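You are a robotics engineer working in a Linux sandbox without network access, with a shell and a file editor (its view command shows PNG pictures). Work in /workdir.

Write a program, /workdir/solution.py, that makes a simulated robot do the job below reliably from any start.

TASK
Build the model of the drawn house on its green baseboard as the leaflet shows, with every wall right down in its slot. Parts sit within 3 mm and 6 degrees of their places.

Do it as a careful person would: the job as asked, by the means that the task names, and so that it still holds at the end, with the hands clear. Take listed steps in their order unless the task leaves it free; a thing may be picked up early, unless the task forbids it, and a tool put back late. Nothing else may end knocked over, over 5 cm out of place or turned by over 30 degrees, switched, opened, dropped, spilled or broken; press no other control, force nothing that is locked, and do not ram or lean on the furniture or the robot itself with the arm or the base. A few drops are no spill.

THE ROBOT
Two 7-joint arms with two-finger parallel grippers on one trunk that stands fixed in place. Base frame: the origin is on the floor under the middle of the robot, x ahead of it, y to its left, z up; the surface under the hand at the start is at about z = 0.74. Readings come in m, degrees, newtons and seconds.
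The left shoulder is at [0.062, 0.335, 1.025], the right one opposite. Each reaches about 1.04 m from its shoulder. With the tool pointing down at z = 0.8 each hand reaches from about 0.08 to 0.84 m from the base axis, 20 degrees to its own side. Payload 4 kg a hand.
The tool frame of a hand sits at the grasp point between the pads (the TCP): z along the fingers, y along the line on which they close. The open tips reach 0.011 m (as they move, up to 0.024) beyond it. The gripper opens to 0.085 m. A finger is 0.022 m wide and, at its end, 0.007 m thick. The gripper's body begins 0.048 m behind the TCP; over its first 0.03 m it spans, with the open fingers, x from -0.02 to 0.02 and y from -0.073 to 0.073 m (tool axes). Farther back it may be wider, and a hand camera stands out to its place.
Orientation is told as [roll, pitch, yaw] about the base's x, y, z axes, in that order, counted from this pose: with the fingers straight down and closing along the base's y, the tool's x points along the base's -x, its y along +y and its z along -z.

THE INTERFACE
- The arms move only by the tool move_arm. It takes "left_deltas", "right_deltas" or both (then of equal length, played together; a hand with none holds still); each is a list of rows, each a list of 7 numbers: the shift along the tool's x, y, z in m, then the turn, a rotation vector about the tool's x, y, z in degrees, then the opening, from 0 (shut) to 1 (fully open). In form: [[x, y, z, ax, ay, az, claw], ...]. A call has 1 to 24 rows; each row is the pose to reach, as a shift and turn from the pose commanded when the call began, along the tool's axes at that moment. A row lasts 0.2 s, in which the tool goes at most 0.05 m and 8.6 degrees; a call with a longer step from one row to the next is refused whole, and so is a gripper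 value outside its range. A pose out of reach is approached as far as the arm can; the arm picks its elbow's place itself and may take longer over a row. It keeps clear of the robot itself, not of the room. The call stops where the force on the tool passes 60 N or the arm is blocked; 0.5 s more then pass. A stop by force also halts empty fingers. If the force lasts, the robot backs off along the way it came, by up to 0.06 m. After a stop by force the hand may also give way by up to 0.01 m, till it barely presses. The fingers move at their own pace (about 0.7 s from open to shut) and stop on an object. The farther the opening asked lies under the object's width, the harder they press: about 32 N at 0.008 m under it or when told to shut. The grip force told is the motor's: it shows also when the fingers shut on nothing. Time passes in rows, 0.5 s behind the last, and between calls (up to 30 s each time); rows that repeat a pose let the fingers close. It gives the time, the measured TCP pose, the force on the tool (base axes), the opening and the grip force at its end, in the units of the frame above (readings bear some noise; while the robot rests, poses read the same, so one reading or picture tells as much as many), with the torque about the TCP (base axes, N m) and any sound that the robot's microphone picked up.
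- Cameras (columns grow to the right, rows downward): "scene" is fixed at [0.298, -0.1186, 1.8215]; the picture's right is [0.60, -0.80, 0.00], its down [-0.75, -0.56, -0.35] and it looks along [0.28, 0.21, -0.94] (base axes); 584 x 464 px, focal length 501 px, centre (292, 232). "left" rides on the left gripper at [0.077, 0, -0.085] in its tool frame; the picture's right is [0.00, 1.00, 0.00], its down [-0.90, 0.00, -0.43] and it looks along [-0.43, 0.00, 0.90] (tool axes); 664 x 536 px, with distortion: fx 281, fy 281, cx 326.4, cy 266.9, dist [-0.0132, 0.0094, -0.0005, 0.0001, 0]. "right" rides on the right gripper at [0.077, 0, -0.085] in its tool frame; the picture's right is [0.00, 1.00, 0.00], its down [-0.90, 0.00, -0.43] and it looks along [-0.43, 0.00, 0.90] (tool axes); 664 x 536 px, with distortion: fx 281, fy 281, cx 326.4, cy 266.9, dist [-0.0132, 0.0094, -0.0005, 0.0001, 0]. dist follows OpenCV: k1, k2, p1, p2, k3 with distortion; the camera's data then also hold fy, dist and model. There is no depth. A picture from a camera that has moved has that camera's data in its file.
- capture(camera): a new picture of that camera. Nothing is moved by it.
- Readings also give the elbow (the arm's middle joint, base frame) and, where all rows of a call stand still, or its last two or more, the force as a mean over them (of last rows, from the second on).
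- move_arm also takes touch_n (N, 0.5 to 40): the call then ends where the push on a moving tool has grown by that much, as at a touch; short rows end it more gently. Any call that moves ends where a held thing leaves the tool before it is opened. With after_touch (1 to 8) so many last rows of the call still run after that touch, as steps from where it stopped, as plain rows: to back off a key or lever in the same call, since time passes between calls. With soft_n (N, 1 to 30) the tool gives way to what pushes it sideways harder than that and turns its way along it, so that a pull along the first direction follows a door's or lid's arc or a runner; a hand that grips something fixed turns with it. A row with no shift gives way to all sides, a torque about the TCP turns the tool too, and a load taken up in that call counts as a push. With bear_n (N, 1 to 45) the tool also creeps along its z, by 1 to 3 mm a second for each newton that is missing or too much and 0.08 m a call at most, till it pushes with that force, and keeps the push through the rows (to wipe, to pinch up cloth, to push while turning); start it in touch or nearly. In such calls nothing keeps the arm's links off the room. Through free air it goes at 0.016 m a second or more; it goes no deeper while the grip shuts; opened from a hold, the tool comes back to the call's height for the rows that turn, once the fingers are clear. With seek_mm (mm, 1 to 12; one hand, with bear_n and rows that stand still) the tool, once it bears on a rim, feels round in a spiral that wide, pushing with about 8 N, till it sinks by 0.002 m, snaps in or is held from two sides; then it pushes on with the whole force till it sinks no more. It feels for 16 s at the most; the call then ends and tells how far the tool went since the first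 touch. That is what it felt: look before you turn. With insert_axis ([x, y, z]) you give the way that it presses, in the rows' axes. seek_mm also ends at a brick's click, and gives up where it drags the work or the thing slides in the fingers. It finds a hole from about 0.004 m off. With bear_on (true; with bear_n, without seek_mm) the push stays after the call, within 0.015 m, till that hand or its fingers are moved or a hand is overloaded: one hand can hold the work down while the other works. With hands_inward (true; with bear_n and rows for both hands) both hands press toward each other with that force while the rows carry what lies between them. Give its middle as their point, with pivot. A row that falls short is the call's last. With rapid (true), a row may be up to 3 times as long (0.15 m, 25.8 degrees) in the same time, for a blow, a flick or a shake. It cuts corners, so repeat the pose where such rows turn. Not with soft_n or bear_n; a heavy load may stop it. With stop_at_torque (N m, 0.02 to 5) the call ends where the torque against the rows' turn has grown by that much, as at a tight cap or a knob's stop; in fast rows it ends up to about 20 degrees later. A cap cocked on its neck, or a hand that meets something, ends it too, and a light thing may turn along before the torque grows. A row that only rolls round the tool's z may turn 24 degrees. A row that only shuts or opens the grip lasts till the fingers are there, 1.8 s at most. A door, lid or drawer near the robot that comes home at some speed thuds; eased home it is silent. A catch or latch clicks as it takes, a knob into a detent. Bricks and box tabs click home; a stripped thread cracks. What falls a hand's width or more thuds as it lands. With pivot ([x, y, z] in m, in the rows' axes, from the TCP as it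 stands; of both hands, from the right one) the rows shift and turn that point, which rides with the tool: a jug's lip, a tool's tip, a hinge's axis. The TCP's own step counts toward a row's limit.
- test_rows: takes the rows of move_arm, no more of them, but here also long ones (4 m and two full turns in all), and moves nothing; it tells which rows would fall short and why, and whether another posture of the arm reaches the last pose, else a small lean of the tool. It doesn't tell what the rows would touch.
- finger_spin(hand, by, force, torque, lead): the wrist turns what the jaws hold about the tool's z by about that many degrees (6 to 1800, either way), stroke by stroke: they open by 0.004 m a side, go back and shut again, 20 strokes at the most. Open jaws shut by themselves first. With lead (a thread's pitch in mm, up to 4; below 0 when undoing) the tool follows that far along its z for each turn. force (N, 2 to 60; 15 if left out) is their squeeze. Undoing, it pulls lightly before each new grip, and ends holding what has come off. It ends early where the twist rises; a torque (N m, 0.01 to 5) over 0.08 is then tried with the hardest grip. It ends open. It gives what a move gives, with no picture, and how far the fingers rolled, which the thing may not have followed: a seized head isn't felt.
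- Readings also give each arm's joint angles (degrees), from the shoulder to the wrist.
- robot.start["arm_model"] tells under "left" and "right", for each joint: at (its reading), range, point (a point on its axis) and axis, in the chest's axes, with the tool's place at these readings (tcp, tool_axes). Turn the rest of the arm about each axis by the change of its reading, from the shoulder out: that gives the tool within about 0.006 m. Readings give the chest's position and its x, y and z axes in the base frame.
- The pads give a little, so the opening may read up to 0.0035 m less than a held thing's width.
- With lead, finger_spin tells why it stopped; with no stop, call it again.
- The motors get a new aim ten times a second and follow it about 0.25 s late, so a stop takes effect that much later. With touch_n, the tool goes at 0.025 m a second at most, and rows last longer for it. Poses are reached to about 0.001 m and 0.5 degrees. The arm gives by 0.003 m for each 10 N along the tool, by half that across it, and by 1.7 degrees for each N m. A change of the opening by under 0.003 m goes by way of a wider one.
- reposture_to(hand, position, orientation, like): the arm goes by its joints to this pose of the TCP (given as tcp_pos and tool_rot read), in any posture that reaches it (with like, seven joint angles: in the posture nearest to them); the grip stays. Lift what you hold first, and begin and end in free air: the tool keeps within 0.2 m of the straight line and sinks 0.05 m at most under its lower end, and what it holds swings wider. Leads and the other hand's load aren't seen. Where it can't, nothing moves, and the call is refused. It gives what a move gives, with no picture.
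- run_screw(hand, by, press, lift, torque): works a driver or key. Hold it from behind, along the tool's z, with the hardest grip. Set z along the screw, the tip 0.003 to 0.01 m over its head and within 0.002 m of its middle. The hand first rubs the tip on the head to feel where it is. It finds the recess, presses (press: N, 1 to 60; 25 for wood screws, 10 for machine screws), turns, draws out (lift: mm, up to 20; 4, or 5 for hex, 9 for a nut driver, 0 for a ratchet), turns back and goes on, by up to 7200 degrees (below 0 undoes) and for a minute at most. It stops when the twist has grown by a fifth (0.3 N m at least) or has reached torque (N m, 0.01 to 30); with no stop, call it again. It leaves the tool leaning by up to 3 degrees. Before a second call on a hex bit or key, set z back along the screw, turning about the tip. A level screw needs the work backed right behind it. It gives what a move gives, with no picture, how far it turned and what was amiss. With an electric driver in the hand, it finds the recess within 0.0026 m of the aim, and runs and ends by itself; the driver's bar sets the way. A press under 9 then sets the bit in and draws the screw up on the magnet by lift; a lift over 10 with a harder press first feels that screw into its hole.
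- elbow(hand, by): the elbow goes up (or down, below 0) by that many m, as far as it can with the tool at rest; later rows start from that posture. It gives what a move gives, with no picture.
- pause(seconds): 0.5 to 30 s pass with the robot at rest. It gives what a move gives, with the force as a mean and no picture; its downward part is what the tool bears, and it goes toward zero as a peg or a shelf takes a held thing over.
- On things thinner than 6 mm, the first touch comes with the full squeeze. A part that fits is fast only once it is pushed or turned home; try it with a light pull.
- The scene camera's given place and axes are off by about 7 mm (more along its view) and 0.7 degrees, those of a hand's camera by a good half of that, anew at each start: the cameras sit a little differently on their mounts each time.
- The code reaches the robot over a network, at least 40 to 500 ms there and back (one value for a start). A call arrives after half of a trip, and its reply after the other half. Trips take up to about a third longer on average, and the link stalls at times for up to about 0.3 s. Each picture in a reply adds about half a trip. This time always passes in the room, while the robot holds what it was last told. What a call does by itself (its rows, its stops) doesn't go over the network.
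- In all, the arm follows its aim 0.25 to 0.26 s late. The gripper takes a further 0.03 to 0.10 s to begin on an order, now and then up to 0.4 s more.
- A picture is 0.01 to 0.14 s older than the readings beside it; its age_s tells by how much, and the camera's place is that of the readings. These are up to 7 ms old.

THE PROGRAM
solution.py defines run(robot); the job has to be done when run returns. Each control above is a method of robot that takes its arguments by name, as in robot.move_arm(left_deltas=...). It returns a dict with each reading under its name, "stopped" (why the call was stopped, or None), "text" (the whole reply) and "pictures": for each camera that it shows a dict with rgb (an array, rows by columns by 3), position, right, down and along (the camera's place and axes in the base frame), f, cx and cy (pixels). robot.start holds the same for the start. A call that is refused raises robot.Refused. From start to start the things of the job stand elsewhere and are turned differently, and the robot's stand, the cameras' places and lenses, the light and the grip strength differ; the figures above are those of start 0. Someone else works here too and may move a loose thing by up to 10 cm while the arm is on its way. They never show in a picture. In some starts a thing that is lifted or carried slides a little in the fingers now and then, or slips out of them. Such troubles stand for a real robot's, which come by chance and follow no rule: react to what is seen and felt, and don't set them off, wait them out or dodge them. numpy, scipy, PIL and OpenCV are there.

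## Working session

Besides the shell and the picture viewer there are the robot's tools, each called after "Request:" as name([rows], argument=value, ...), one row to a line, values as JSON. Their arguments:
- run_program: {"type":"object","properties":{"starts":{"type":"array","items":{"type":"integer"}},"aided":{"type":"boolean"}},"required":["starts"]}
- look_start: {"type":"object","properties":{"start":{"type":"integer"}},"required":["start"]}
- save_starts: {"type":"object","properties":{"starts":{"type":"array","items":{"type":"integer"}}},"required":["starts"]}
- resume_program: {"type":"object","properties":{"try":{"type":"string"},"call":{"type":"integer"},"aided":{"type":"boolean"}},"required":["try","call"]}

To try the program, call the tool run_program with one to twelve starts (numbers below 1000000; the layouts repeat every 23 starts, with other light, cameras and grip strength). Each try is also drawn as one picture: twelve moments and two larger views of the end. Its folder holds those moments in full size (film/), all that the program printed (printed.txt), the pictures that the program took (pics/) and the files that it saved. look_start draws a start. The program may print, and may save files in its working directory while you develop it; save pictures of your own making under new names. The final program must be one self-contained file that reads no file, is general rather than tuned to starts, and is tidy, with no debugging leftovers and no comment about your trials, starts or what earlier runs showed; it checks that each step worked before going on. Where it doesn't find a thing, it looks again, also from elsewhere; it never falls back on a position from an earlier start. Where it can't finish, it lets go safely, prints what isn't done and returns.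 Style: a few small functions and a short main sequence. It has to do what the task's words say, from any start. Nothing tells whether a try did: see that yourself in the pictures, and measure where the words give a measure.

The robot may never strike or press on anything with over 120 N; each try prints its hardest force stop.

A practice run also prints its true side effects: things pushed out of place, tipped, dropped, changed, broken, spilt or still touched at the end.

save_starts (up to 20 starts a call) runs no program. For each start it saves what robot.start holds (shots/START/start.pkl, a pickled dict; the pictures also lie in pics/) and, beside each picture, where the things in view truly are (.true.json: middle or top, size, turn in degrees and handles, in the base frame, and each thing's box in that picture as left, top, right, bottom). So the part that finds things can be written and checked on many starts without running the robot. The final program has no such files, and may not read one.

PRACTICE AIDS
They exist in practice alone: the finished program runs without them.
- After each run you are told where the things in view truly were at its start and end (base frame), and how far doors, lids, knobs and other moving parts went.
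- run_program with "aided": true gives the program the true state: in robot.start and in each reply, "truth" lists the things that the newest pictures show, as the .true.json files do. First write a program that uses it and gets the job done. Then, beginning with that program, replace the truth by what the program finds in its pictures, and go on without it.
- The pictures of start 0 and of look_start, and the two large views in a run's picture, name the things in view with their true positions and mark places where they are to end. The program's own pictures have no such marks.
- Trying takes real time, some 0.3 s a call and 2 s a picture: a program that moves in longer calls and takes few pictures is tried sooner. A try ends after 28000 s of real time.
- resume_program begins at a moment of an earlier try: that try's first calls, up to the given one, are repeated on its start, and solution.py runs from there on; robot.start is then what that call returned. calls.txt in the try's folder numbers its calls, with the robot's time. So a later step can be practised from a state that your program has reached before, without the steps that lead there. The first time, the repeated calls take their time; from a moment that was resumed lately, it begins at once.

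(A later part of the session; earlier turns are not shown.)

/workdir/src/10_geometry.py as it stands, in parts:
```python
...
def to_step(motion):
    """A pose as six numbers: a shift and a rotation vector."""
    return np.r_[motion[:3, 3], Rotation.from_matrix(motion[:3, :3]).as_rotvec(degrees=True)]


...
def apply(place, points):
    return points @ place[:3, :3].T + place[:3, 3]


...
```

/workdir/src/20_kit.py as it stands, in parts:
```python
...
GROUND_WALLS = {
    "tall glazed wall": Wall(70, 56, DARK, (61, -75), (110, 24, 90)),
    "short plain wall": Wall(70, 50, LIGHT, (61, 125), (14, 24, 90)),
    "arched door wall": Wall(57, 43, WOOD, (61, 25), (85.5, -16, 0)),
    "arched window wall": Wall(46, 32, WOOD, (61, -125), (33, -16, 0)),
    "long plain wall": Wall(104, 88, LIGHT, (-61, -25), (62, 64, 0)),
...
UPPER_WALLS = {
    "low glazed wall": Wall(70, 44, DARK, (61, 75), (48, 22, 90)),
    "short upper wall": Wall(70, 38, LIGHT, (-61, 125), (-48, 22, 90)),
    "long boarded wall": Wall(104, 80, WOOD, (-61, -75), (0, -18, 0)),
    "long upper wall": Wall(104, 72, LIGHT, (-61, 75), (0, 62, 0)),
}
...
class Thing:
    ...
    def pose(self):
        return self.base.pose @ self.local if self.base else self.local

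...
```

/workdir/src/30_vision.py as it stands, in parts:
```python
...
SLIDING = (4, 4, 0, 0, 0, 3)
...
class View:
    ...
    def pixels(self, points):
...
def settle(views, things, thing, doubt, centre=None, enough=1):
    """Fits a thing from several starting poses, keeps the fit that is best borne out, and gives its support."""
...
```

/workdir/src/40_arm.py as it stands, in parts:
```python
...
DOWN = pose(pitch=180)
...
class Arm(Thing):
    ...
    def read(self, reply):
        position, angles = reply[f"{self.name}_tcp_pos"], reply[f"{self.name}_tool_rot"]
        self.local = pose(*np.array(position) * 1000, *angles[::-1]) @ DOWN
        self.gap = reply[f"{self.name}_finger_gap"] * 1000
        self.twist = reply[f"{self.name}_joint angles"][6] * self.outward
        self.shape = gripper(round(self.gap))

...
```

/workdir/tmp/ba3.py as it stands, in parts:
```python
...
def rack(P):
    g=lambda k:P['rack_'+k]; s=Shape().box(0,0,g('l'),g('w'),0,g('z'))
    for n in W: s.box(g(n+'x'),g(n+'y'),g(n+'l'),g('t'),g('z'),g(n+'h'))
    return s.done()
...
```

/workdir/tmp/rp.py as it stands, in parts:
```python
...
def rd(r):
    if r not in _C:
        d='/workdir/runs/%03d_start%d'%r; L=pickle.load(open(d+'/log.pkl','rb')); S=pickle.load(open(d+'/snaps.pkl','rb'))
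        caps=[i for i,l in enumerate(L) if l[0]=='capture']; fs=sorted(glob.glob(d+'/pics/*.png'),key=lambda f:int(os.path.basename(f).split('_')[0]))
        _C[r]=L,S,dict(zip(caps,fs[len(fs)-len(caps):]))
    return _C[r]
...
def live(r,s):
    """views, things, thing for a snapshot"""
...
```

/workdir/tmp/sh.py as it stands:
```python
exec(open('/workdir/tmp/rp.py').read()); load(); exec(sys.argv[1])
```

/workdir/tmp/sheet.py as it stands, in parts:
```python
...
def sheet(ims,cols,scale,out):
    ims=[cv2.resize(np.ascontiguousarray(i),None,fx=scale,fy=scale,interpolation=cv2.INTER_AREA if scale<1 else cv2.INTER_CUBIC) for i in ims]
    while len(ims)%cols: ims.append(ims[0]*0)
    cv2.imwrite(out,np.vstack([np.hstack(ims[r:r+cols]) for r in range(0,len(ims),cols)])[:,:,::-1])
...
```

```bash
cd /workdir && python tmp/sum.py "012_start*" | grep -E '==|!!|seek|VIA|\([-0-9.]+,[-0-9.]+,[-0-9.]+°\) | wd | pd ' | cut -c1-330
```

```text
== 012_start23
141 lpw L8/22: r.91 r.96 m.90(1.0,-6.5,-0.8°) m.91 D(0.2,0.2,0.4) r.97 b.86 P(0.3,0.2,0.1,0.3°)
223 lc L15/0: r.95 r.82 m.58 m.62(-0.2,-1.6,0.5°) D(0.1,0.1,-2.0) r.89 b.83 P(-0.1,0.2,-0.4,0.1°)
243 rc L15/0: r.94 r.79 m.63 m.61(-0.1,-1.6,0.1°) D(-0.5,-1.0,-1.6) r.87 b.77 P(-0.2,-0.3,-0.2,0.2°)
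268 wd R14/45: r.93 m.78 m.79 D(0.2,-0.4,0.2) r.86 b.66 P(-0.0,3.2,-0.2,0.6°) !!288 the wing deck does not sit right!!
290 wd L14/1: r.86 m.75 m.75 D(0.4,0.1,0.1) r.89 b.69 P(0.2,-5.8,-0.0,0.5°) !!310 the wing deck does not sit right!!
312 wd L14/0: r.85 m.75 m.78 D(-0.8,-0.2,-0.5) r.88 b.84 P(-0.3,-0.1,-0.2,0.7°)
335 pd L24/8: r.97 m.87 m.80 D(-0.0,0.4,0.3) r.91 b.82 P(0.1,0.1,0.0,0.3°)
392 lbw L8/0: r.94 r.92 m.84(0.7,-1.3,-0.1°) m.89 D(0.1,0.1,-0.1) r.95 b.84 P(0.2,-0.3,0.0,0.4°)
414 luw L8/22: r.97 r.94 <422 heard: thud | stopped in row 14 (left hand): the held thing left the tool; the commanded p> !!422 the left arm was stopped on its way!!
== 012_start24
64 tgw L8/15: r.87 r.82 m.80(1.7,-0.7,0.4°) m.69 D(-0.7,-0.5,-0.2) r.74 b.86 P(-0.3,0.2,-0.0,0.5°)
123 aww L8/0: r.89 r.83 m.84(-1.5,-0.6,-0.3°) m.83 D(0.1,-0.2,0.3) r.93 b.86 P(-0.3,0.3,-0.0,0.3°)
202 wbw L8/8: r.91 r.94 m.87(-0.1,-1.4,0.1°) m.92 D(0.5,-0.3,-1.3) r.96 b.87 P(-0.1,0.1,-0.1,0.4°)
221 lc L15/0: r.96 r.82 m.49 m.59(-1.2,-1.5,0.7°) D(1.2,-0.2,-0.8) r.89 b.73 P(0.0,-0.1,-0.3,0.1°)
241 rc R15/0: r.93 r.82 m.60(0.5,-1.6,1.1°) m.61 D(-0.6,0.2,-1.7) r.90 b.79 P(-0.3,0.1,-0.5,0.1°)
265 wd R14/22: r.84 m.81(1.6,-1.8,-0.0°) m.81 D(-0.1,-0.3,-0.9) r.84 b.81 P(-0.1,0.0,-0.2,0.4°)
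288 pd R24/8: r.96 m.89(0.9,-1.3,0.1°) m.86 D(-0.0,-0.3,-0.1) r.94 b.79 P(0.1,-0.0,-0.2,0.1°)
346 lbw L8/0: r.93 r.94 m.87(0.2,-1.7,0.1°) m.81 D(1.0,0.3,-1.0) r.96 b.77 P(0.0,0.2,-0.0,0.4°)
== 012_start25
207 wbw L8/22: r.94 r.94 m.82(-0.6,-1.9,0.0°) m.95 D(0.5,0.3,4.6) m.95 D(-0.0,0.6,-0.0) r.98 b.93 P(0.0,0.4,-0.1,0.0°)
251 rc L15/8: r.94 r.82 m.60 m.54 D(0.4,-0.2,7.1) m.56(-0.0,-1.8,0.1°) D(0.7,-1.2,5.2) <271 the left tool went since the first touch: [0.0034, 0.0, -0.0088] | stopped in row 2 (left > seek [2.18 -4.46 -3.63] r.86 b.88 P(0.4,-0.0,-0.2,0.1°)
281 wd R56/22: r.84 m.80(0.2,-1.5,-0.2°) m.81 D(-0.5,0.2,0.7) r.88 b.87 P(-0.5,0.2,-0.1,0.3°)
304 pd R24/22: r.92 m.94 m.87 D(-0.0,0.5,0.1) r.90 b.63 P(0.1,4.0,-0.1,0.4°) !!324 the porch deck does not sit right!!
326 pd R24/23: r.98 m.97 m.91 D(0.3,0.2,-0.2) r.95 b.85 P(0.2,-0.1,-0.3,0.5°)
346 lgw L8/22: r.96 r.84 m.91(0.7,-1.3,0.0°) m.89 D(0.3,-0.1,-0.0) r.90 b.87 P(0.2,0.5,-0.1,0.6°)
367 suw L8/15: r.98 r.91 m.93(1.7,0.0,-0.6°) m.92 D(0.2,0.0,0.8) r.94 b.86 P(0.1,0.2,0.2,0.3°)
386 lbw L8/15: r.99 r.94 m.93(1.3,0.6,0.2°) m.95 D(-0.8,-1.3,-0.1) r.95 b.89 P(-0.2,-0.2,-0.0,0.1°)
407 luw L8/45: r.97 r.94 m.84(0.6,1.4,-0.1°) m.87 D(-0.8,0.6,-0.2) r.94 b.84 P(-0.1,-0.0,-0.0,0.2°)
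456 wr R36/38: r.96 m.86(-0.2,-1.5,0.1°) m.86 D(-0.2,0.2,0.2) r.85 b.73 P(-1.9,-0.4,0.2,0.2°)
== 012_start26
44 s L16/0: r.87 m.93(-0.2,1.6,0.3°) m.95 D(-0.5,0.6,0.4) r.86 b.95 P(0.0,0.1,0.0,0.3°)
162 wew L8/0: r.94 r.79 m.93(0.1,1.3,-0.2°) m.91 D(0.5,-0.0,0.4) r.95 b.93 P(0.1,-0.1,0.0,0.2°)
181 www L8/0: r.94 r.92 m.95(-0.1,-2.5,-0.0°) m.92 D(0.4,0.8,0.2) r.97 b.96 P(0.1,0.4,-0.1,0.2°)
201 wbw L8/0: r.96 r.94 m.94(-1.7,-0.8,0.1°) m.88 D(0.1,-0.1,0.5) r.97 b.96 P(0.1,-0.2,-0.1,0.1°)
220 lc L15/0: r.95 r.84 m.70 m.78(1.4,-1.6,-0.7°) D(-0.5,-0.3,-0.4) r.91 b.90 P(-0.0,-0.1,-0.2,0.1°)
240 rc L15/0: r.95 r.84 m.55 m.57(0.4,-1.8,0.4°) D(0.0,-0.7,-1.1) r.89 b.91 P(-0.2,0.2,-0.1,0.1°)
265 wd R14/8: r.92 m.84(0.2,2.0,-0.1°) m.83 D(0.2,0.4,0.2) r.93 b.73 P(0.1,2.8,0.1,0.5°) !!284 the wing deck does not sit right!!
286 wd L14/0: r.95 m.89(-1.7,0.3,0.4°) m.87 D(-0.0,0.6,-0.0) r.96 b.92 P(0.3,0.1,-0.1,0.1°)
311 pd R24/0: r.98 m.91(0.5,-1.9,-0.3°) m.84 D(-0.6,0.4,-0.2) r.95 b.90 P(-0.2,0.1,-0.0,0.4°)
391 luw L8/8: r.99 r.94 m.90(1.3,0.8,0.2°) m.93 D(1.2,0.5,4.7) m.85(1.4,0.7,-2.4°) D(-1.1,0.7,0.1) r.90 b.83 P(-0.5,-0.2,-0.0,0.3°)
== 012_start28
103 adw L8/0: r.88 r.87 m.80(-0.1,-1.2,-0.1°) m.79 D(-0.8,0.9,0.1) r.88 b.93 P(-0.5,0.4,0.1,0.2°)
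164 wew L8/0: r.93 r.91 m.92(-2.6,-2.3,0.3°) m.84 D(-1.2,0.3,0.6) r.90 b.92 P(-0.1,-0.1,0.1,0.4°)
204 wbw L8/0: r.95 r.95 <213 stopped in row 13 (left hand): the held thing left the tool; the commanded pose is now the> !!213 the left arm was stopped on its way!!
== 012_start30
70 tgw L8/22: r.93 r.90 m.73(0.5,2.0,0.2°) m.71 D(-1.1,0.6,0.3) r.79 b.88 P(0.5,0.2,-0.4,0.8°)
109 adw L8/15: r.92 r.88 m.85(-2.1,0.4,-0.0°) m.84 D(0.1,0.6,0.1) r.91 b.85 P(0.1,0.4,-0.0,0.3°)
129 aww L8/8: r.91 r.75 m.89(1.3,0.8,0.1°) m.90 D(-0.7,0.6,0.4) r.93 b.89 P(-0.4,0.3,-0.0,0.2°)
148 lpw L8/30: r.79 r.95 m.88(0.2,-3.0,-0.2°) m.90 D(-0.1,-0.5,0.2) r.96 b.90 P(0.1,0.0,0.0,0.2°)
168 wew L8/0: r.92 r.92 m.94(1.3,0.7,-0.1°) m.90 D(-0.4,0.2,0.1) r.96 b.87 P(-0.3,-0.2,-0.2,0.2°)
188 www L8/0: r.92 r.95 m.92(2.3,0.0,0.1°) m.92 D(0.5,0.9,0.3) r.97 b.95 P(-0.1,-0.1,-0.1,0.3°)
209 wbw L8/15: r.97 r.94 m.92(-1.8,-1.1,-0.4°) m.92 D(0.3,0.7,0.1) r.97 b.89 P(0.0,0.1,-0.1,0.2°)
230 lc L15/0: r.96 r.82 m.58(-1.1,-1.0,1.2°) m.53 D(-0.7,1.5,7.4) m.60(0.9,-1.5,-0.0°) D(2.0,-0.5,-1.0) r.90 b.87 P(0.4,0.2,-0.2,0.1°)
254 rc L15/8: r.93 r.79 m.56 m.45 D(-0.1,-1.4,7.3) m.55(0.9,-2.1,-0.6°) D(1.0,0.5,-1.5) r.87 b.80 P(-0.4,0.3,-0.0,0.1°)
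283 wd R56/30: r.90 m.82 m.92 D(-0.7,-0.5,-0.1) r.86 b.84 P(-0.8,-0.3,0.0,0.3°)
306 pd L24/22: r.98 m.95 m.90 D(-0.2,0.5,0.2) r.94 b.86 P(0.0,0.0,0.1,0.1°)
325 lgw L8/30: r.82 r.71 m.80(0.0,3.1,-0.6°) m.77 D(0.3,-0.5,0.5) r.80 b.79 P(0.5,-0.5,-0.5,0.4°)
364 lbw L8/15: r.97 r.94 m.92(-1.4,1.5,0.1°) m.93 D(-0.4,-1.0,0.2) r.95 b.85 P(-0.1,-0.1,0.0,0.2°)
410 ws R52/0 VIA: r.95 m.87(-1.6,-1.0,-0.2°) m.92 D(0.6,-0.8,-0.6) r.90 b.81 P(0.8,-0.7,0.0,0.1°)
429 ws L52/8: r.97 m.93(2.1,0.8,-0.1°) m.96 D(0.5,1.1,-0.1) r.98 b.77 P(1.1,0.4,-0.1,0.4°)
454 wr L36/30: r.96 m.88(-0.2,3.5,0.3°) m.85 D(-0.2,-0.6,0.1) r.97 b.87 P(-0.2,-0.1,-0.1,0.1°)
== 012_start31
90 spw R70/38: r.92 r.88 <98 stopped in row 18 (right hand): the held thing left the tool; the commanded pose is now th> !!98 the right arm was stopped on its way!!
== 012_start32
127 aww R8/0: r.96 r.91 m.90(1.4,1.0,0.7°) m.82 D(-0.5,0.5,0.4) r.87 b.93 P(-0.4,-0.1,0.1,0.4°)
168 wew L8/8: r.92 r.89 m.93(-2.1,-0.5,0.2°) m.86 D(0.3,-0.3,0.1) r.93 b.89 P(0.2,-0.2,0.1,0.3°)
207 wbw L8/38: r.83 r.93 m.85(-1.5,-0.1,0.1°) m.93 D(0.4,-0.7,-0.1) r.97 b.90 P(0.1,-0.1,-0.0,0.1°)
228 lc R15/0: r.96 r.84 m.70 m.60(1.0,-1.8,0.1°) D(0.8,-0.1,-0.7) r.91 b.86 P(0.2,-0.0,-0.2,0.1°)
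272 wd R14/22: r.84 m.93 m.88 D(1.1,-0.7,-0.2) r.90 b.77 P(0.9,-0.3,-0.2,0.3°)
295 pd R24/0: r.98 m.81 m.79 D(0.8,0.6,-0.2) r.90 b.58 P(0.5,6.0,-0.6,0.4°) !!315 the porch deck does not sit right!!
317 pd R24/7: r.98 m.78 m.78 D(-0.3,0.7,-0.1) r.94 b.82 P(-0.1,0.0,0.0,0.1°)
400 luw L8/15 VIA: r.92 r.94 m.90(-0.8,-1.9,-0.2°) m.81 D(1.3,-0.1,0.1) r.89 b.73 P(0.8,-0.2,0.0,0.1°)
== 012_start33
43 s R16/8: r.82 m.73(-0.6,-1.3,-0.3°) m.75 D(0.3,-0.3,0.8) r.91 b.94 P(0.2,-0.1,-0.1,0.2°)
82 spw L70/15 VIA: r.90 r.93 m.90 m.81 D(0.6,-0.0,0.3) r.92 b.87 P(0.3,0.3,0.0,0.0°)
142 aww R8/8: r.90 r.83 m.91(-0.1,1.7,0.1°) m.87 D(-0.1,-0.4,0.9) r.87 b.92 P(0.3,-0.4,-0.0,0.6°)
224 wbw L8/8 VIA: r.88 r.95 m.82 m.90 D(0.8,-0.8,-0.4) r.84 b.93 P(0.3,-0.9,0.0,0.1°)
266 lc R15/0: r.92 r.84 m.58(0.4,-1.0,-1.7°) m.67 D(-0.1,0.7,-1.1) r.88 b.91 P(-0.0,-0.1,-0.3,0.0°)
286 rc R15/0: r.92 r.84 m.69(2.0,0.6,-1.3°) m.64 D(0.4,0.1,-0.8) r.88 b.86 P(0.2,0.5,-0.3,0.1°)
310 wd R56/15: r.89 m.65(-0.3,2.1,-0.1°) m.67(0.5,-1.3,-0.2°) D(0.1,-0.2,-0.0) r.86 b.82 P(2.7,-0.1,0.1,0.3°) !!330 the wing deck does not sit right!!
332 wd R56/15: r.96 m.66(-0.5,1.7,0.6°) m.61 D(-0.5,2.7,3.1) m.59 D(-1.6,2.2,2.4) <351 the right tool went since the first touch: [-0.0007, 0.004, -0.0001] [0.20 0.20 7.30]> seek [-5.52 1.35 2.45] m.72 D(-0.3,0.1,0.4) r.87 b.86 P(-0.3,0.3,-0.2,0.3°)
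364 pd R24/15: r.90 !!370 the fingers missed the porch deck!!
379 pd R24/15: r.98 m.93 m.87 D(-1.0,0.5,-0.3) r.94 b.85 P(-0.1,0.1,-0.1,0.1°)
419 suw L70/15 VIA: r.96 r.94 m.83(-0.1,-1.3,0.2°) m.85 D(1.5,0.1,-0.1) r.80 b.74 P(1.2,0.5,0.0,0.1°)
439 suw R8/15: r.92 m.77(0.9,-1.8,0.1°) m.84 D(0.5,-1.1,0.4) r.91 b.87 P(-0.1,-0.6,0.0,0.4°)
479 luw L8/8 VIA: r.98 r.94 m.90 m.83(0.7,1.4,-0.8°) D(0.3,-0.8,1.1) r.86 b.77 P(0.3,-1.3,0.0,0.1°)
501 luw R8/38: r.96 m.81(-1.1,1.4,0.4°) m.81 D(-0.5,-0.1,0.2) r.90 b.82 P(-0.2,-0.1,0.1,0.1°)
553 wr R36/15: r.94 m.90(0.3,-1.3,-0.1°) m.93 D(-0.1,0.9,0.2) r.90 b.78 P(-0.1,0.5,0.2,0.1°)
== 012_start35
50 s L16/0 VIA: r.89 m.74 m.86 D(0.7,-0.5,-0.8) r.88 b.86 P(0.7,-0.8,0.0,1.3°)
88 tgw L8/22: r.97 r.89 m.72(-2.0,0.0,0.7°) m.66 D(-0.3,-0.2,-0.1) r.78 b.87 P(-0.1,-0.0,-0.1,0.1°)
150 aww L8/0: r.93 r.89 m.86(-1.0,-5.7,0.7°) m.83 D(-0.1,-0.1,0.3) r.91 b.91 P(0.1,-0.0,0.0,0.3°)
171 lpw L8/30: r.97 r.96 m.89(2.0,-2.9,-1.3°) m.90 D(0.1,0.3,0.3) r.97 b.91 P(0.2,0.0,0.0,0.3°)
191 wew L8/0: r.96 r.91 m.87(-0.5,-4.1,0.1°) m.90 D(-0.4,-0.3,-0.2) r.94 b.94 P(0.2,0.1,-0.0,0.5°)
252 lc L15/0: r.96 r.82 m.67(-0.6,1.9,0.1°) m.70(0.7,-1.4,-0.4°) D(0.3,-0.5,-0.3) r.88 b.89 P(-0.1,-0.3,-0.1,0.0°)
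272 rc L15/8: r.94 r.84 m.74(-0.7,-2.2,0.5°) m.78 D(0.4,-0.2,-1.3) r.86 b.81 P(0.2,-0.1,0.1,0.1°)
297 wd R56/30: r.83 m.85 m.84 D(-0.8,-0.3,0.1) r.92 b.90 P(-0.4,-0.1,-0.1,0.2°)
320 pd L24/22: r.99 m.93(-0.7,-6.6,-0.1°) m.90 D(-0.1,0.8,-0.0) r.94 b.83 P(0.0,0.0,0.1,0.1°)
339 lgw L8/22: r.85 r.89 m.75(-1.7,0.2,0.7°) m.85 D(-0.7,0.8,0.3) r.77 b.74 P(-0.3,1.0,-0.1,0.6°)
360 suw L70/15: r.96 r.94 m.91(-0.0,-6.9,-0.0°) m.86 D(0.3,0.2,-0.7) r.96 b.86 P(-0.1,-0.1,-0.1,0.4°)
379 lbw L8/15: r.98 r.94 m.91(-2.7,-5.2,1.9°) m.88 D(-0.6,-0.3,0.1) r.96 b.85 P(-0.3,-0.1,0.0,0.1°)
426 ws R52/0 VIA: r.97 m.90 m.96 D(0.0,-0.8,0.1) r.97 b.83 P(0.5,-0.6,0.0,0.0°)
== 012_start39
149 lpw L8/0 VIA: r.94 r.93 m.93(0.1,1.3,-0.1°) m.89 D(0.3,-0.1,1.0) r.84 b.91 P(0.4,0.0,0.0,0.2°)
229 wbw L8/38: r.90 r.96 m.81(1.1,-1.9,-0.5°) m.91 D(0.1,0.3,5.5) m.89 D(-0.2,0.7,0.5) r.97 b.82 P(-0.1,0.3,-0.0,0.1°)
252 lc L15/0: r.96 r.84 m.66 m.57(-0.9,-1.4,0.5°) D(0.0,0.7,-0.6) r.91 b.81 P(-0.4,0.1,-0.2,0.0°)
272 rc R15/0: r.94 r.84 m.64(-1.0,-1.5,1.4°) m.70 D(-0.6,-0.8,-1.4) r.88 b.80 P(-0.4,-0.1,-0.3,0.0°)
296 wd R14/30: r.95 m.93 m.85 D(-0.5,0.4,-0.3) r.90 b.81 P(-0.3,0.4,-0.1,0.3°)
319 pd R24/8: r.98 m.88 m.85 D(-0.6,0.7,-0.2) r.94 b.83 P(-0.2,0.1,-0.1,0.5°)
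398 luw L8/0 VIA: r.98 r.94 m.87(1.9,0.8,0.1°) m.74(0.0,1.7,-0.4°) D(-0.5,1.1,0.9) r.84 b.80 P(-0.6,0.7,0.0,0.3°)
420 luw R8/30: r.94 m.77(0.3,-3.5,-1.1°) m.84 D(0.1,-0.4,0.3) r.94 b.81 P(-0.0,-0.1,0.1,0.2°)
471 wr R16/30: r.87 m.87(0.6,-1.4,0.1°) m.92 D(-0.1,-0.3,0.3) r.94 b.85 P(-0.6,0.1,0.2,0.2°)
== 012_start43
49 s R16/0: r.79 m.70(1.0,1.7,-0.1°) m.73 D(-0.5,-0.2,-0.2) r.89 b.92 P(-0.2,-0.1,0.0,0.2°)
69 tgw R8/0: r.90 r.79 m.79(1.1,1.2,-0.1°) m.69 D(-0.8,0.3,0.2) r.77 b.88 P(-0.3,0.4,-0.0,0.2°)
109 adw R8/30: r.90 r.78 <117 stopped in row 24 (right hand): the held thing left the tool; the commanded pose is now th> !!117 the right arm was stopped on its way!!
```

```bash
cd /workdir && awk '$1>=268 && $1<=334' runs/012_start23/notes.txt | cut -c1-200; awk '$1>=295 && $1<=338' runs/012_start32/notes.txt | cut -c1-200;  python tmp/sh.py "show([((12,23),288,'baseboard'),((12,32),315,'baseboard')],half=0,cols=4,scale=.75)"
```

```text
 268 recognise wing deck [0.72 0.72 0.34 0.30 0.08 0.08] [756.77 -155.44 740.00 0.00 0.00 144.38]
 268 plan wing deck right w 14 final True cost 6.14 lean 45.00 [704.22 173.35 807.00 -0.00 -0.00 -91.02]
 270 relocate wing deck 0.93 [756.31 -155.21 740.00 0.00 0.00 144.25]
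 273 at grip [-0.61 -0.37 -0.79 -0.18 -0.20 0.18] 13.60
 279 relocate baseboard 0.81 [678.29 118.23 740.00 -0.00 -0.00 -91.01]
 279 measure wing deck 0.78 [-0.49 1.15 30.49 0.15 0.50 0.21] slip [-0.19 0.07 -0.27 -0.04 0.31 0.35] gap 13.60
 282 relocate baseboard 0.78 [678.30 118.20 740.00 -0.00 -0.00 -91.00]
 282 measure wing deck 0.79 [-0.27 0.04 13.40 0.07 0.08 0.30] slip [0.10 0.04 0.29 -0.03 0.10 0.10] gap 13.60
 283 down [0.16 -0.41 0.19 -0.07 0.21 -0.15]
 288 relocate baseboard 0.66 [678.34 118.18 740.00 -0.00 -0.00 -91.01]
 288 relocate wing deck 0.86 [-55.77 28.19 66.76 0.62 0.32 -0.30]
 288 placed wing deck [-0.02 3.19 -0.24 0.62 0.32 -0.30]
 288 MISHAP the wing deck does not sit right
 290 plan wing deck left w 14 final True cost 0.85 lean 0.69 [704.32 173.48 807.00 -0.00 -0.00 -91.01]
 293 relocate baseboard 0.88 [677.83 118.35 740.00 -0.00 -0.00 -91.03]
 293 relocate wing deck 0.86 [-56.29 28.20 66.50 0.70 -0.15 -0.47]
 296 at grip [0.57 0.23 0.56 -0.00 0.45 -0.01] 13.80
 301 relocate baseboard 0.76 [677.96 117.98 740.00 -0.00 -0.00 -90.99]
 301 measure wing deck 0.75 [-1.03 0.26 52.66 -0.36 0.70 -0.52] slip [-0.26 -0.09 1.13 -0.20 0.37 -0.04] gap 13.80
 304 relocate baseboard 0.80 [677.97 118.04 740.00 -0.00 -0.00 -91.01]
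 304 measure wing deck 0.75 [-0.10 -0.30 12.61 0.20 0.04 0.25] slip [0.08 0.10 0.16 0.11 0.19 -0.06] gap 13.80
 305 down [0.38 0.09 0.06 0.12 0.07 0.31]
 310 relocate baseboard 0.69 [678.22 117.99 740.00 -0.00 -0.00 -91.04]
 310 relocate wing deck 0.89 [-55.51 19.21 66.96 -0.47 -0.16 0.26]
 310 placed wing deck [0.24 -5.79 -0.04 -0.47 -0.16 0.26]
 310 MISHAP the wing deck does not sit right
 312 plan wing deck left w 14 final True cost 0.83 lean 0.49 [704.23 173.28 807.00 -0.00 -0.00 -91.04]
 314 relocate baseboard 0.95 [677.98 118.03 740.00 -0.00 -0.00 -91.04]
 314 relocate wing deck 0.85 [-55.44 19.26 66.91 -0.33 -0.30 0.27]
 317 at grip [0.37 0.70 0.54 0.13 0.00 0.13] 13.90
 322 relocate baseboard 0.89 [678.00 118.10 740.00 -0.00 -0.00 -90.94]
 322 measure wing deck 0.75 [-0.20 0.67 52.61 -0.35 0.18 0.01] slip [-0.14 -0.32 0.73 -0.36 0.14 0.11] gap 13.90
 325 relocate baseboard 0.85 [677.99 117.79 740.00 -0.00 -0.00 -90.99]
 325 measure wing deck 0.78 [-0.00 -0.05 12.57 0.07 0.33 -0.07] slip [-0.13 0.02 -0.25 -0.08 0.17 -0.13] gap 13.90
 326 down [-0.84 -0.17 -0.46 -0.04 0.01 0.07]
 331 relocate baseboard 0.84 [677.78 118.25 740.00 -0.00 -0.00 -90.87]
 331 relocate wing deck 0.88 [-56.10 24.93 66.76 0.74 -0.11 -0.13]
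 331 placed wing deck [-0.35 -0.07 -0.24 0.74 -0.11 -0.13]
 295 recognise porch deck [0.86 0.85 0.31 0.29 0.10 0.09] [622.28 -276.34 740.00 0.00 0.00 96.32]
 295 plan porch deck right w 24 final True cost 0.35 lean 0.00 [691.65 -115.20 807.00 -0.00 -0.00 -92.93]
 297 relocate porch deck 0.98 [622.27 -276.06 740.00 0.00 0.00 96.33]
 300 at grip [-0.98 -0.01 0.53 0.30 0.20 -0.17] 24.00
 306 relocate baseboard 0.84 [693.20 -52.54 740.00 -0.00 -0.00 -92.92]
 306 measure porch deck 0.81 [1.82 -0.85 52.59 0.32 -0.42 -0.04] slip [-0.91 0.15 0.05 0.36 -0.50 -0.09] gap 24.00
 309 relocate baseboard 0.82 [693.30 -52.42 740.00 -0.00 -0.00 -92.90]
 309 measure porch deck 0.79 [3.72 0.63 12.75 0.05 -0.09 -0.09] slip [-0.07 0.01 0.08 0.02 -0.00 -0.03] gap 24.00
 310 down [0.82 0.61 -0.18 0.09 -0.31 -0.03]
 315 relocate baseboard 0.58 [692.67 -52.53 740.00 -0.00 -0.00 -93.07]
 315 relocate porch deck 0.90 [62.52 8.05 66.42 0.28 -0.06 0.39]
 315 placed porch deck [0.52 6.05 -0.58 0.28 -0.06 0.39]
 315 MISHAP the porch deck does not sit right
 317 plan porch deck right w 24 final True cost 0.40 lean 7.45 [691.35 -114.55 807.00 -0.00 -0.00 -93.07]
 319 relocate baseboard 0.85 [692.28 -52.17 740.00 -0.00 -0.00 -93.01]
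 319 relocate porch deck 0.98 [62.44 8.06 66.65 0.08 0.14 0.28]
 322 at grip [0.30 -0.18 -1.03 0.27 0.26 0.08] 24.10
 327 relocate baseboard 0.77 [692.86 -52.09 740.00 -0.00 -0.00 -92.95]
 327 measure porch deck 0.78 [3.94 -1.62 57.76 0.66 -0.58 -0.02] slip [0.98 0.18 -0.58 0.45 -0.64 -0.07] gap 24.10
 330 relocate baseboard 0.72 [693.06 -51.99 740.00 -0.00 -0.00 -92.92]
 330 measure porch deck 0.78 [3.05 0.79 13.08 -0.13 -0.38 -0.09] slip [-0.12 -0.04 -0.13 0.01 -0.02 -0.05] gap 24.10
 331 down [-0.29 0.72 -0.11 0.06 0.04 -0.04]
 336 relocate baseboard 0.82 [693.35 -51.36 740.00 -0.00 -0.00 -92.88]
 336 relocate porch deck 0.94 [61.93 2.01 67.00 0.15 -0.01 -0.04]
 336 placed porch deck [-0.07 0.01 0.00 0.15 -0.01 -0.04]
 336 plan low glazed wall left w 8 final True cost 2.59 lean 30.00 [711.74 -162.37 817.07 -0.01 -0.15 -2.92]
```

View /workdir/tmp/a.png

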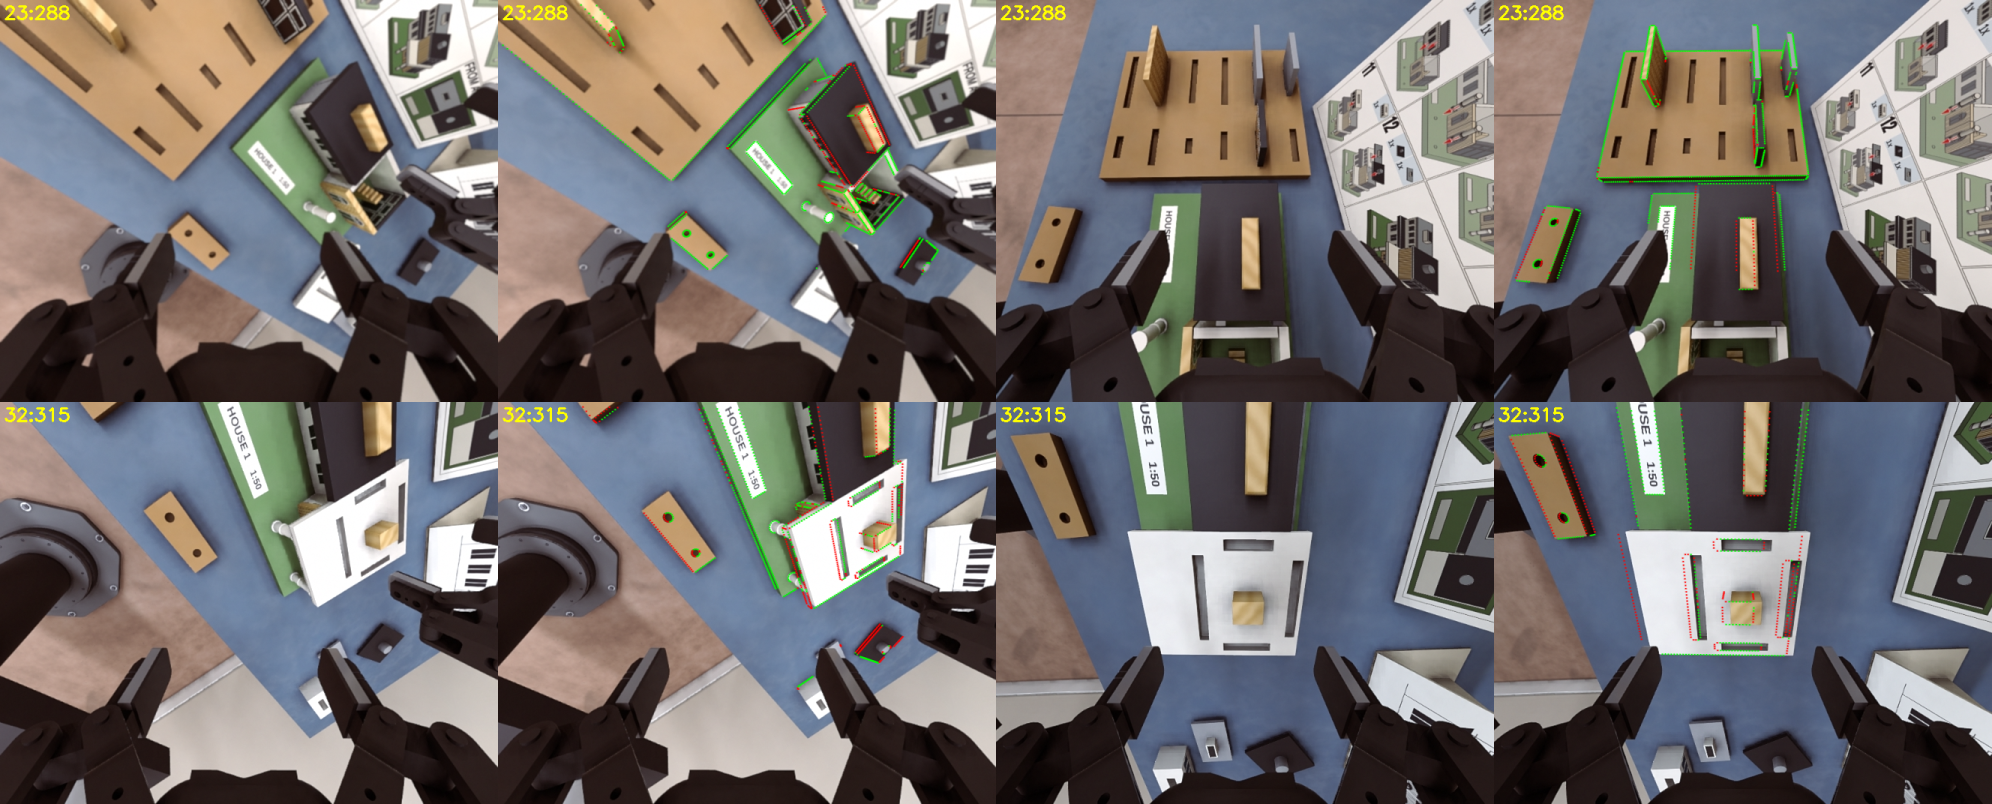

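```bash
cd /workdir && cat > tmp/rel.py <<'E'
rows=[]
for s in (23,24,25,26,28,30,31,32,33,35,39,43):
    L=rd((12,s))[0]
    N=open(f'/workdir/runs/012_start{s}/notes.txt').read().split('\n')
    import re
    for l in N:
        w=l.split()
        if len(w)>1 and w[1]=='placed':
            i=int(w[0]); name=re.search(r'placed (.*) \[',l)[1]; P=np.array(re.search(r'\[(.*)\]',l)[1].split(),float)
            if not('deck' in name or 'main roof' in name): continue
            side='left' if 'left_deltas' in L[i-2][1] else 'right'
            out=''
            for j in (i-5,i-4,i-3):
                r=L[j][2]; T=pose(*np.array(r[side+'_tcp_pos'])*1000,*r[side+'_tool_rot'][::-1])@DOWN
                if j==i-5: T0=T
                out+=f" | F{np.round(np.array(r[side+'_ft_force'])@T[:3,:3],1)} g{r[side+'_finger_gap']*1000:.1f}"+(f" d{np.round(to_step(inv(T0)@T)[:3],1)}" if j>i-5 else f" T{np.round(np.array(r[side+'_torque'])@T[:3,:3],2)}")
            print(s,i,name[:6],P[:2],'***' if norm(P[:2])>1.5 else '',out)
E
python tmp/sh.py "exec(open('tmp/rel.py').read())" | sed 's/  */ /g'
```

```text
23 288 wing d [-0.02 3.19] *** | F[ 1.5 0.1 -2.5] g13.6 T[0.05 0.03 0.01] | F[ 2.2 -0.9 -2. ] g28.0 d[-1.7 -0.2 1.6] | F[0. 0.6 0.3] g28.0 d[ 40. -0.7 -40.3]
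23 310 wing d [ 0.24 -5.79] *** | F[ 0.6 0.3 -2.9] g13.8 T[-0.06 0.01 -0.02] | F[-0.2 0.1 -2.5] g28.2 d[ 0.1 -0.6 0.8] | F[-1. 0.1 0.5] g28.2 d[ 0.8 -0.7 -58.2]
23 331 wing d [-0.35 -0.07] | F[-0.3 0.5 -2.9] g13.9 T[-0.03 -0.06 0. ] | F[-0.1 0.1 -2.2] g27.8 d[-0.1 0.2 1.1] | F[-0. 0.1 0.9] g27.8 d[ 0.5 0.4 -57.7]
23 354 porch [0.07 0.08] | F[ 1.3 0.1 -3.4] g23.9 T[-0. -0.05 0.01] | F[-0.1 0.4 0.2] g38.0 d[0. 0. 0.] | F[-0.3 -0.7 0.2] g38.0 d[ 7.5 0.2 -55. ]
24 284 wing d [-0.08 0.01] | F[ 0.6 -0.2 -2. ] g14.3 T[0.06 0.01 0.01] | F[ 0.7 -0.6 -0.3] g28.2 d[-0.8 0.1 1.9] | F[-0.2 0.4 -1.2] g28.2 d[ 22.7 0.1 -54.1]
24 307 porch [ 0.07 -0.03] | F[ 0.9 0.6 -2. ] g24.1 T[ 0.11 -0.05 0.03] | F[-0.6 -0.2 -0.2] g38.4 d[-0.5 -0.2 3.3] | F[-0.1 0.2 -0.4] g38.4 d[ 7.2 1. -56.5]
24 462 main r [-0.99 -0.1 ] | F[-0. -0. -4.6] g23.9 T[ 0.11 -0.05 0.02] | F[0.1 0.7 1.2] g37.4 d[-0.1 0.1 -0.1] | F[0.8 0.1 0. ] g37.4 d[ 8.5 -2. -55.9]
25 300 wing d [-0.52 0.22] | F[ 0.6 -0.2 -1.6] g56.1 T[-0.19 0.06 -0.03] | F[0.3 0.1 0.1] g70.0 d[-1.6 -0.1 3.1] | F[-0.3 0.9 0.4] g70.4 d[ 20.7 -0.7 -52.1]
25 324 porch [0.1 4.02] *** | F[-0.2 0.5 -2. ] g23.8 T[-0.08 0.05 0.02] | F[-0.7 -0.2 -2.3] g38.7 d[1. 0.2 2.3] | F[ 0.1 -0.2 -0.6] g38.7 d[-21. 1.1 -51.9]
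25 346 porch [ 0.22 -0.08] | F[ 0.6 -1.6 -2.7] g23.8 T[-0.09 0.1 0.02] | F[ 0.5 0.3 -1.1] g38.1 d[-1.6 -1.2 3.1] | F[ 0.8 -0.3 -0.2] g38.1 d[ 22.1 -1.2 -53. ]
25 502 main r [-0.3 0.11] | F[ 1. -0.8 -2.7] g24.0 T[0.1 0.05 0.04] | F[-0.1 -0.5 -0.9] g37.8 d[-0.1 0.1 -0.1] | F[ 0.5 -0.5 1.2] g37.8 d[ 13.6 -0.3 -54.9]
26 284 wing d [0.14 2.75] *** | F[ 0.3 -0.1 -3.9] g14.2 T[ 0.03 0.01 -0. ] | F[0.4 0.4 0. ] g28.1 d[ 0. 0.1 -0. ] | F[-0.5 -0.6 0.7] g28.1 d[ -6.4 0.9 -55.7]
26 307 wing d [0.28 0.1 ] | F[-0.6 0.6 -4. ] g14.1 T[-0.02 0.07 0.02] | F[-0.2 0.5 -0.1] g27.9 d[0. 0. 0.] | F[-0.9 0.4 -0.3] g27.9 d[ 0.8 0.3 -58.1]
26 331 porch [-0.19 0.09] | F[-1.6 -2.1 -4.3] g24.0 T[-0.06 -0.04 -0. ] | F[ 0.4 0.1 -0.2] g38.3 d[ 0. 0.1 -0.1] | F[-0.3 -0.9 0.8] g38.3 d[ 0.6 -0.8 -57.4]
26 485 main r [-0.16 0.09] | F[-1.3 0.3 -4.1] g24.1 T[-0.02 -0.05 -0.06] | F[ 0.5 -0.6 -0. ] g38.8 d[-0.2 -0.3 0. ] | F[0.1 0.2 0.3] g38.8 d[ -0.4 -0.3 -57.7]
30 302 wing d [-0.8 -0.33] | F[ 1.7 -0.3 -2.2] g56.1 T[ 0.17 -0.02 0.05] | F[ 0.1 -0. 1. ] g70.8 d[-2.4 -0.2 2.6] | F[-0.2 0.3 0.4] g70.8 d[ 27.9 0.4 -49.2]
30 325 porch [0.04 0.03] | F[ 0.9 0.1 -3.9] g23.9 T[ 0.07 -0.03 -0. ] | F[-0. -0.2 -0.9] g38.2 d[-1.5 0.1 1.5] | F[ 0.7 -0.1 -0.4] g38.2 d[ 22.2 1. -53.9]
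30 498 main r [0.01 0.3 ] | F[ 1.4 -1.1 -2.6] g24.1 T[-0.02 -0.06 -0.02] | F[0.7 0.2 0.4] g38.4 d[-1.1 0.1 2.9] | F[-0.2 -0.7 -0.4] g38.4 d[ 21.8 0. -52.8]
32 291 wing d [ 0.89 -0.33] | F[ 0.3 -0.1 -4.3] g14.1 T[ 0.09 0.05 -0.02] | F[-0. -0.4 -0. ] g28.3 d[-0. 0. 0.] | F[ 0.2 -0.4 0.6] g28.3 d[ 22.6 -1.1 -53. ]
32 315 porch [0.52 6.05] *** | F[-1.6 -0.6 -1.3] g24.0 T[ 0.07 -0.09 -0.01] | F[ 1.3 0.2 -2.5] g38.3 d[ 0.8 -0.4 2.1] | F[-0.1 1.1 0.5] g38.3 d[ 0.8 -2. -59.5]
32 336 porch [-0.07 0.01] | F[ 0.8 -1.5 -3.3] g24.1 T[ 0.02 -0.23 0.01] | F[-0. -0.1 0.1] g38.4 d[-0.2 -0.2 2.1] | F[0.4 0.2 0.6] g38.4 d[ 8.8 -1.9 -57.2]
32 513 main r [ 0.18 -0.17] | F[ 0.6 0.6 -3. ] g23.9 T[ 0. -0.08 0.01] | F[-0.1 0.5 0.5] g38.5 d[-0.4 0.1 2.5] | F[ 0.3 -0.1 -0.7] g38.5 d[ 7.6 1.1 -56.3]
33 330 wing d [ 2.72 -0.12] *** | F[ 1.4 -0.6 -2.6] g56.0 T[ 0.02 -0.05 -0. ] | F[ 0.1 -0.3 0. ] g70.2 d[-0.8 0. 2.9] | F[ 0.3 0.1 -1.1] g70.2 d[ 15.2 -0.3 -55.2]
33 360 wing d [-0.3 0.35] | F[ 2.1 0.6 -3.4] g56.4 T[ 0.02 -0.08 0.02] | F[-0.4 -0.3 0.6] g70.7 d[-0.1 0. -0. ] | F[-0.1 0.4 1.3] g70.7 d[ 14.2 2.2 -53.8]
33 398 porch [-0.1 0.05] | F[ 0.2 0.5 -3.6] g23.9 T[ 0.06 -0.12 0.06] | F[ 1.1 0.1 -0.4] g37.9 d[0. 0. 0.] | F[ 0.6 -0.3 0.5] g37.9 d[ 15. -0.4 -54.5]
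33 595 main r [-0.23 0.08] | F[-0.3 0.4 -5.2] g24.1 T[ 0.11 -0.05 -0.01] | F[ 0.4 -0. -0.5] g38.4 d[0. 0. 0.] | F[0.6 0.4 0.5] g38.4 d[ 7.2 0.1 -56.8]
35 316 wing d [-0.4 -0.06] | F[ 2.1 0.2 -3.4] g56.1 T[ 0.02 -0.05 0.01] | F[-0.7 0.5 -0.5] g69.9 d[-0.1 -0. -0. ] | F[0.5 0.8 0. ] g69.9 d[ 28.5 1.1 -49.6]
35 339 porch [0. 0.03] | F[ 0.4 1. -3.7] g24.0 T[ 0.03 -0.08 -0.03] | F[ 0. -0.2 0. ] g38.0 d[-0. 0.1 -0. ] | F[ 0.4 0.1 -0.5] g38.7 d[ 21.5 0.8 -51.5]
35 514 main r [0.95 0.62] | F[ 1.4 -0.1 -2.9] g23.8 T[ 0.19 -0. 0.05] | F[ 0.2 -0.9 -0.6] g37.5 d[-0.8 0.1 1.9] | F[ 0.6 -0.3 0.3] g37.5 d[ 22.4 0.7 -53.2]
39 315 wing d [-0.27 0.4 ] | F[ 2.4 0.5 -2.1] g13.9 T[0.03 0.16 0.05] | F[-0.8 -0. -0.6] g28.2 d[-0.1 -0.1 0. ] | F[-1. -0.2 -0.5] g28.2 d[ 29.2 -0.1 -49.4]
39 338 porch [-0.22 0.13] | F[ 0.9 0.3 -4.2] g24.1 T[ 0.06 -0.11 0.03] | F[-0.2 0.1 -1.2] g38.5 d[-0. 0. 0.] | F[ 0. -0. 0.6] g38.5 d[ 7. -1.3 -57.1]
39 513 main r [0.12 0.45] | F[ 0.7 -0.1 -3.3] g24.0 T[ 0.11 -0.06 -0. ] | F[ 0.9 0.1 -0.5] g38.4 d[0. 0. 0.] | F[ 0.5 -0.6 0.1] g38.4 d[ 13.2 -0.4 -55.4]
```

```bash
cd /workdir && python tmp/sh.py "
for r,ii,names in (((12,23),(279,301,310,322,331),('wing window wall','wing back wall')),((12,32),(306,315,327,330),('long plain wall','arched door wall')),((12,25),(316,337),('long plain wall',))):
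  for i in ii:
    s=[s for s in rd(r)[1] if abs(s['i']-i)<=2 and len(s['views'])==2][0]
    for n in names:
        views,things,t=live(r,s); w=[t for t in things if t.name==n][0]
        sh=settle(views,things,w,(1,1,1,4,4,4))
        print(r,s['i'],n,round(sh,2),[len(clear_edges(v,things,[w]).points) for v in views],np.round(min((to_step(inv(p)@w.local) for p in w.places),key=norm),1))
"
```

```text
(12, 23) 279 wing window wall 0.74 [0, 49] [ 1.3 -2.3  0.  -0.9  0.1 -2.6]
(12, 23) 279 wing back wall 0.67 [0, 25] [ 0.2  0.3 -0.   0.7 -0.6  0.7]
(12, 23) 301 wing window wall 0.88 [11, 98] [-0.1 -0.3 -0.  -0.2  0.  -0. ]
(12, 23) 301 wing back wall 0.82 [11, 21] [ 0.2 -0.2 -0.2 -0.3  0.1  0.3]
(12, 23) 310 wing window wall 0.5 [4, 3] [-0.3 -1.5 -0.1 -2.8  0.2 -4.4]
(12, 23) 310 wing back wall 0.44 [2, 2] [ 0.1 -0.1 -0.1 -0.1  0.   0.2]
(12, 23) 322 wing window wall 0.88 [12, 101] [-0.  -0.2 -0.  -0.3  0.1 -0. ]
(12, 23) 322 wing back wall 0.85 [13, 21] [ 0.1 -0.4 -0.1 -0.5  0.2  0.3]
(12, 23) 331 wing window wall 0.7 [6, 6] [-0.1 -0.3 -0.1 -0.5  0.2 -0.3]
(12, 23) 331 wing back wall 0.46 [4, 4] [-0.3  0.7  0.1  2.   0.4  3.7]
(12, 32) 306 long plain wall 0.82 [14, 14] [ 0.2  0.7 -0.1  0.7 -0.5 -1.2]
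(12, 32) 306 arched door wall 0.59 [0, 9] [ 0.5 -1.4 -0.2 -2.  -0.6  2.7]
(12, 32) 315 long plain wall 0.21 [0, 7] [ 1.5 -2.   0.4 -5.6 -2.6  8. ]
(12, 32) 315 arched door wall 0.0 [0, 0] [-0.1  0.2 -0.1  0.1 -0.   0.1]
(12, 32) 327 long plain wall 0.72 [2, 17] [ 0.1  0.4  0.1  0.4 -0.1 -0.2]
(12, 32) 327 arched door wall 0.74 [0, 15] [ 0.7 -0.7 -0.1 -0.7 -0.7  3.1]
(12, 32) 330 long plain wall 0.0 [0, 0] [ 0.1  0.4  0.1  0.3 -0.1 -0.2]
(12, 32) 330 arched door wall 0.0 [0, 0] [-0.1  0.2 -0.1  0.1 -0.   0.1]
(12, 25) 315 long plain wall 0.9 [30, 17] [-0.5  0.3  0.1  0.2  0.3  0.3]
(12, 25) 337 long plain wall 0.79 [0, 19] [-0.5  0.6  0.1  0.6  0.   0. ]
```

```bash
cd /workdir && pip list 2>/dev/null | head -30; cat > tmp/slots.py <<'E'
# measure the rack's slots
r=(12,23); S=[x for x in rd(r)[1] if x['what']=='fallen'][-1]
views,things,t=live(r,S); rack=[x for x in things if x.name=='wall rack'][0]
print(settle(views,[rack],rack,SLIDING))
ims=[]
for v in views[:3:2]:
    g=np.dstack([*(np.mgrid[0:1000,0:1200]/4),np.full((1000,1200),14.)])+[-130,-150,0]
    im=cv2.remap(v.picture['rgb'],np.float32(v.pixels(apply(rack.pose,g))),None,cv2.INTER_CUBIC)
    for w in {**GROUND_WALLS,**UPPER_WALLS}.values():
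        x,y=w.in_rack; cv2.rectangle(im,(int((y-4.5+150)*4),int((x-w.tab/2-.5+130)*4)),(int((y+4.5+150)*4),int((x+w.tab/2+.5+130)*4)),(0,255,0),1)
    ims.append(im)
sheet(ims,2,.7,'/workdir/tmp/a.png')
E
python tmp/sh.py "exec(open('tmp/slots.py').read())"
```

```text
0.8731539823128683
```

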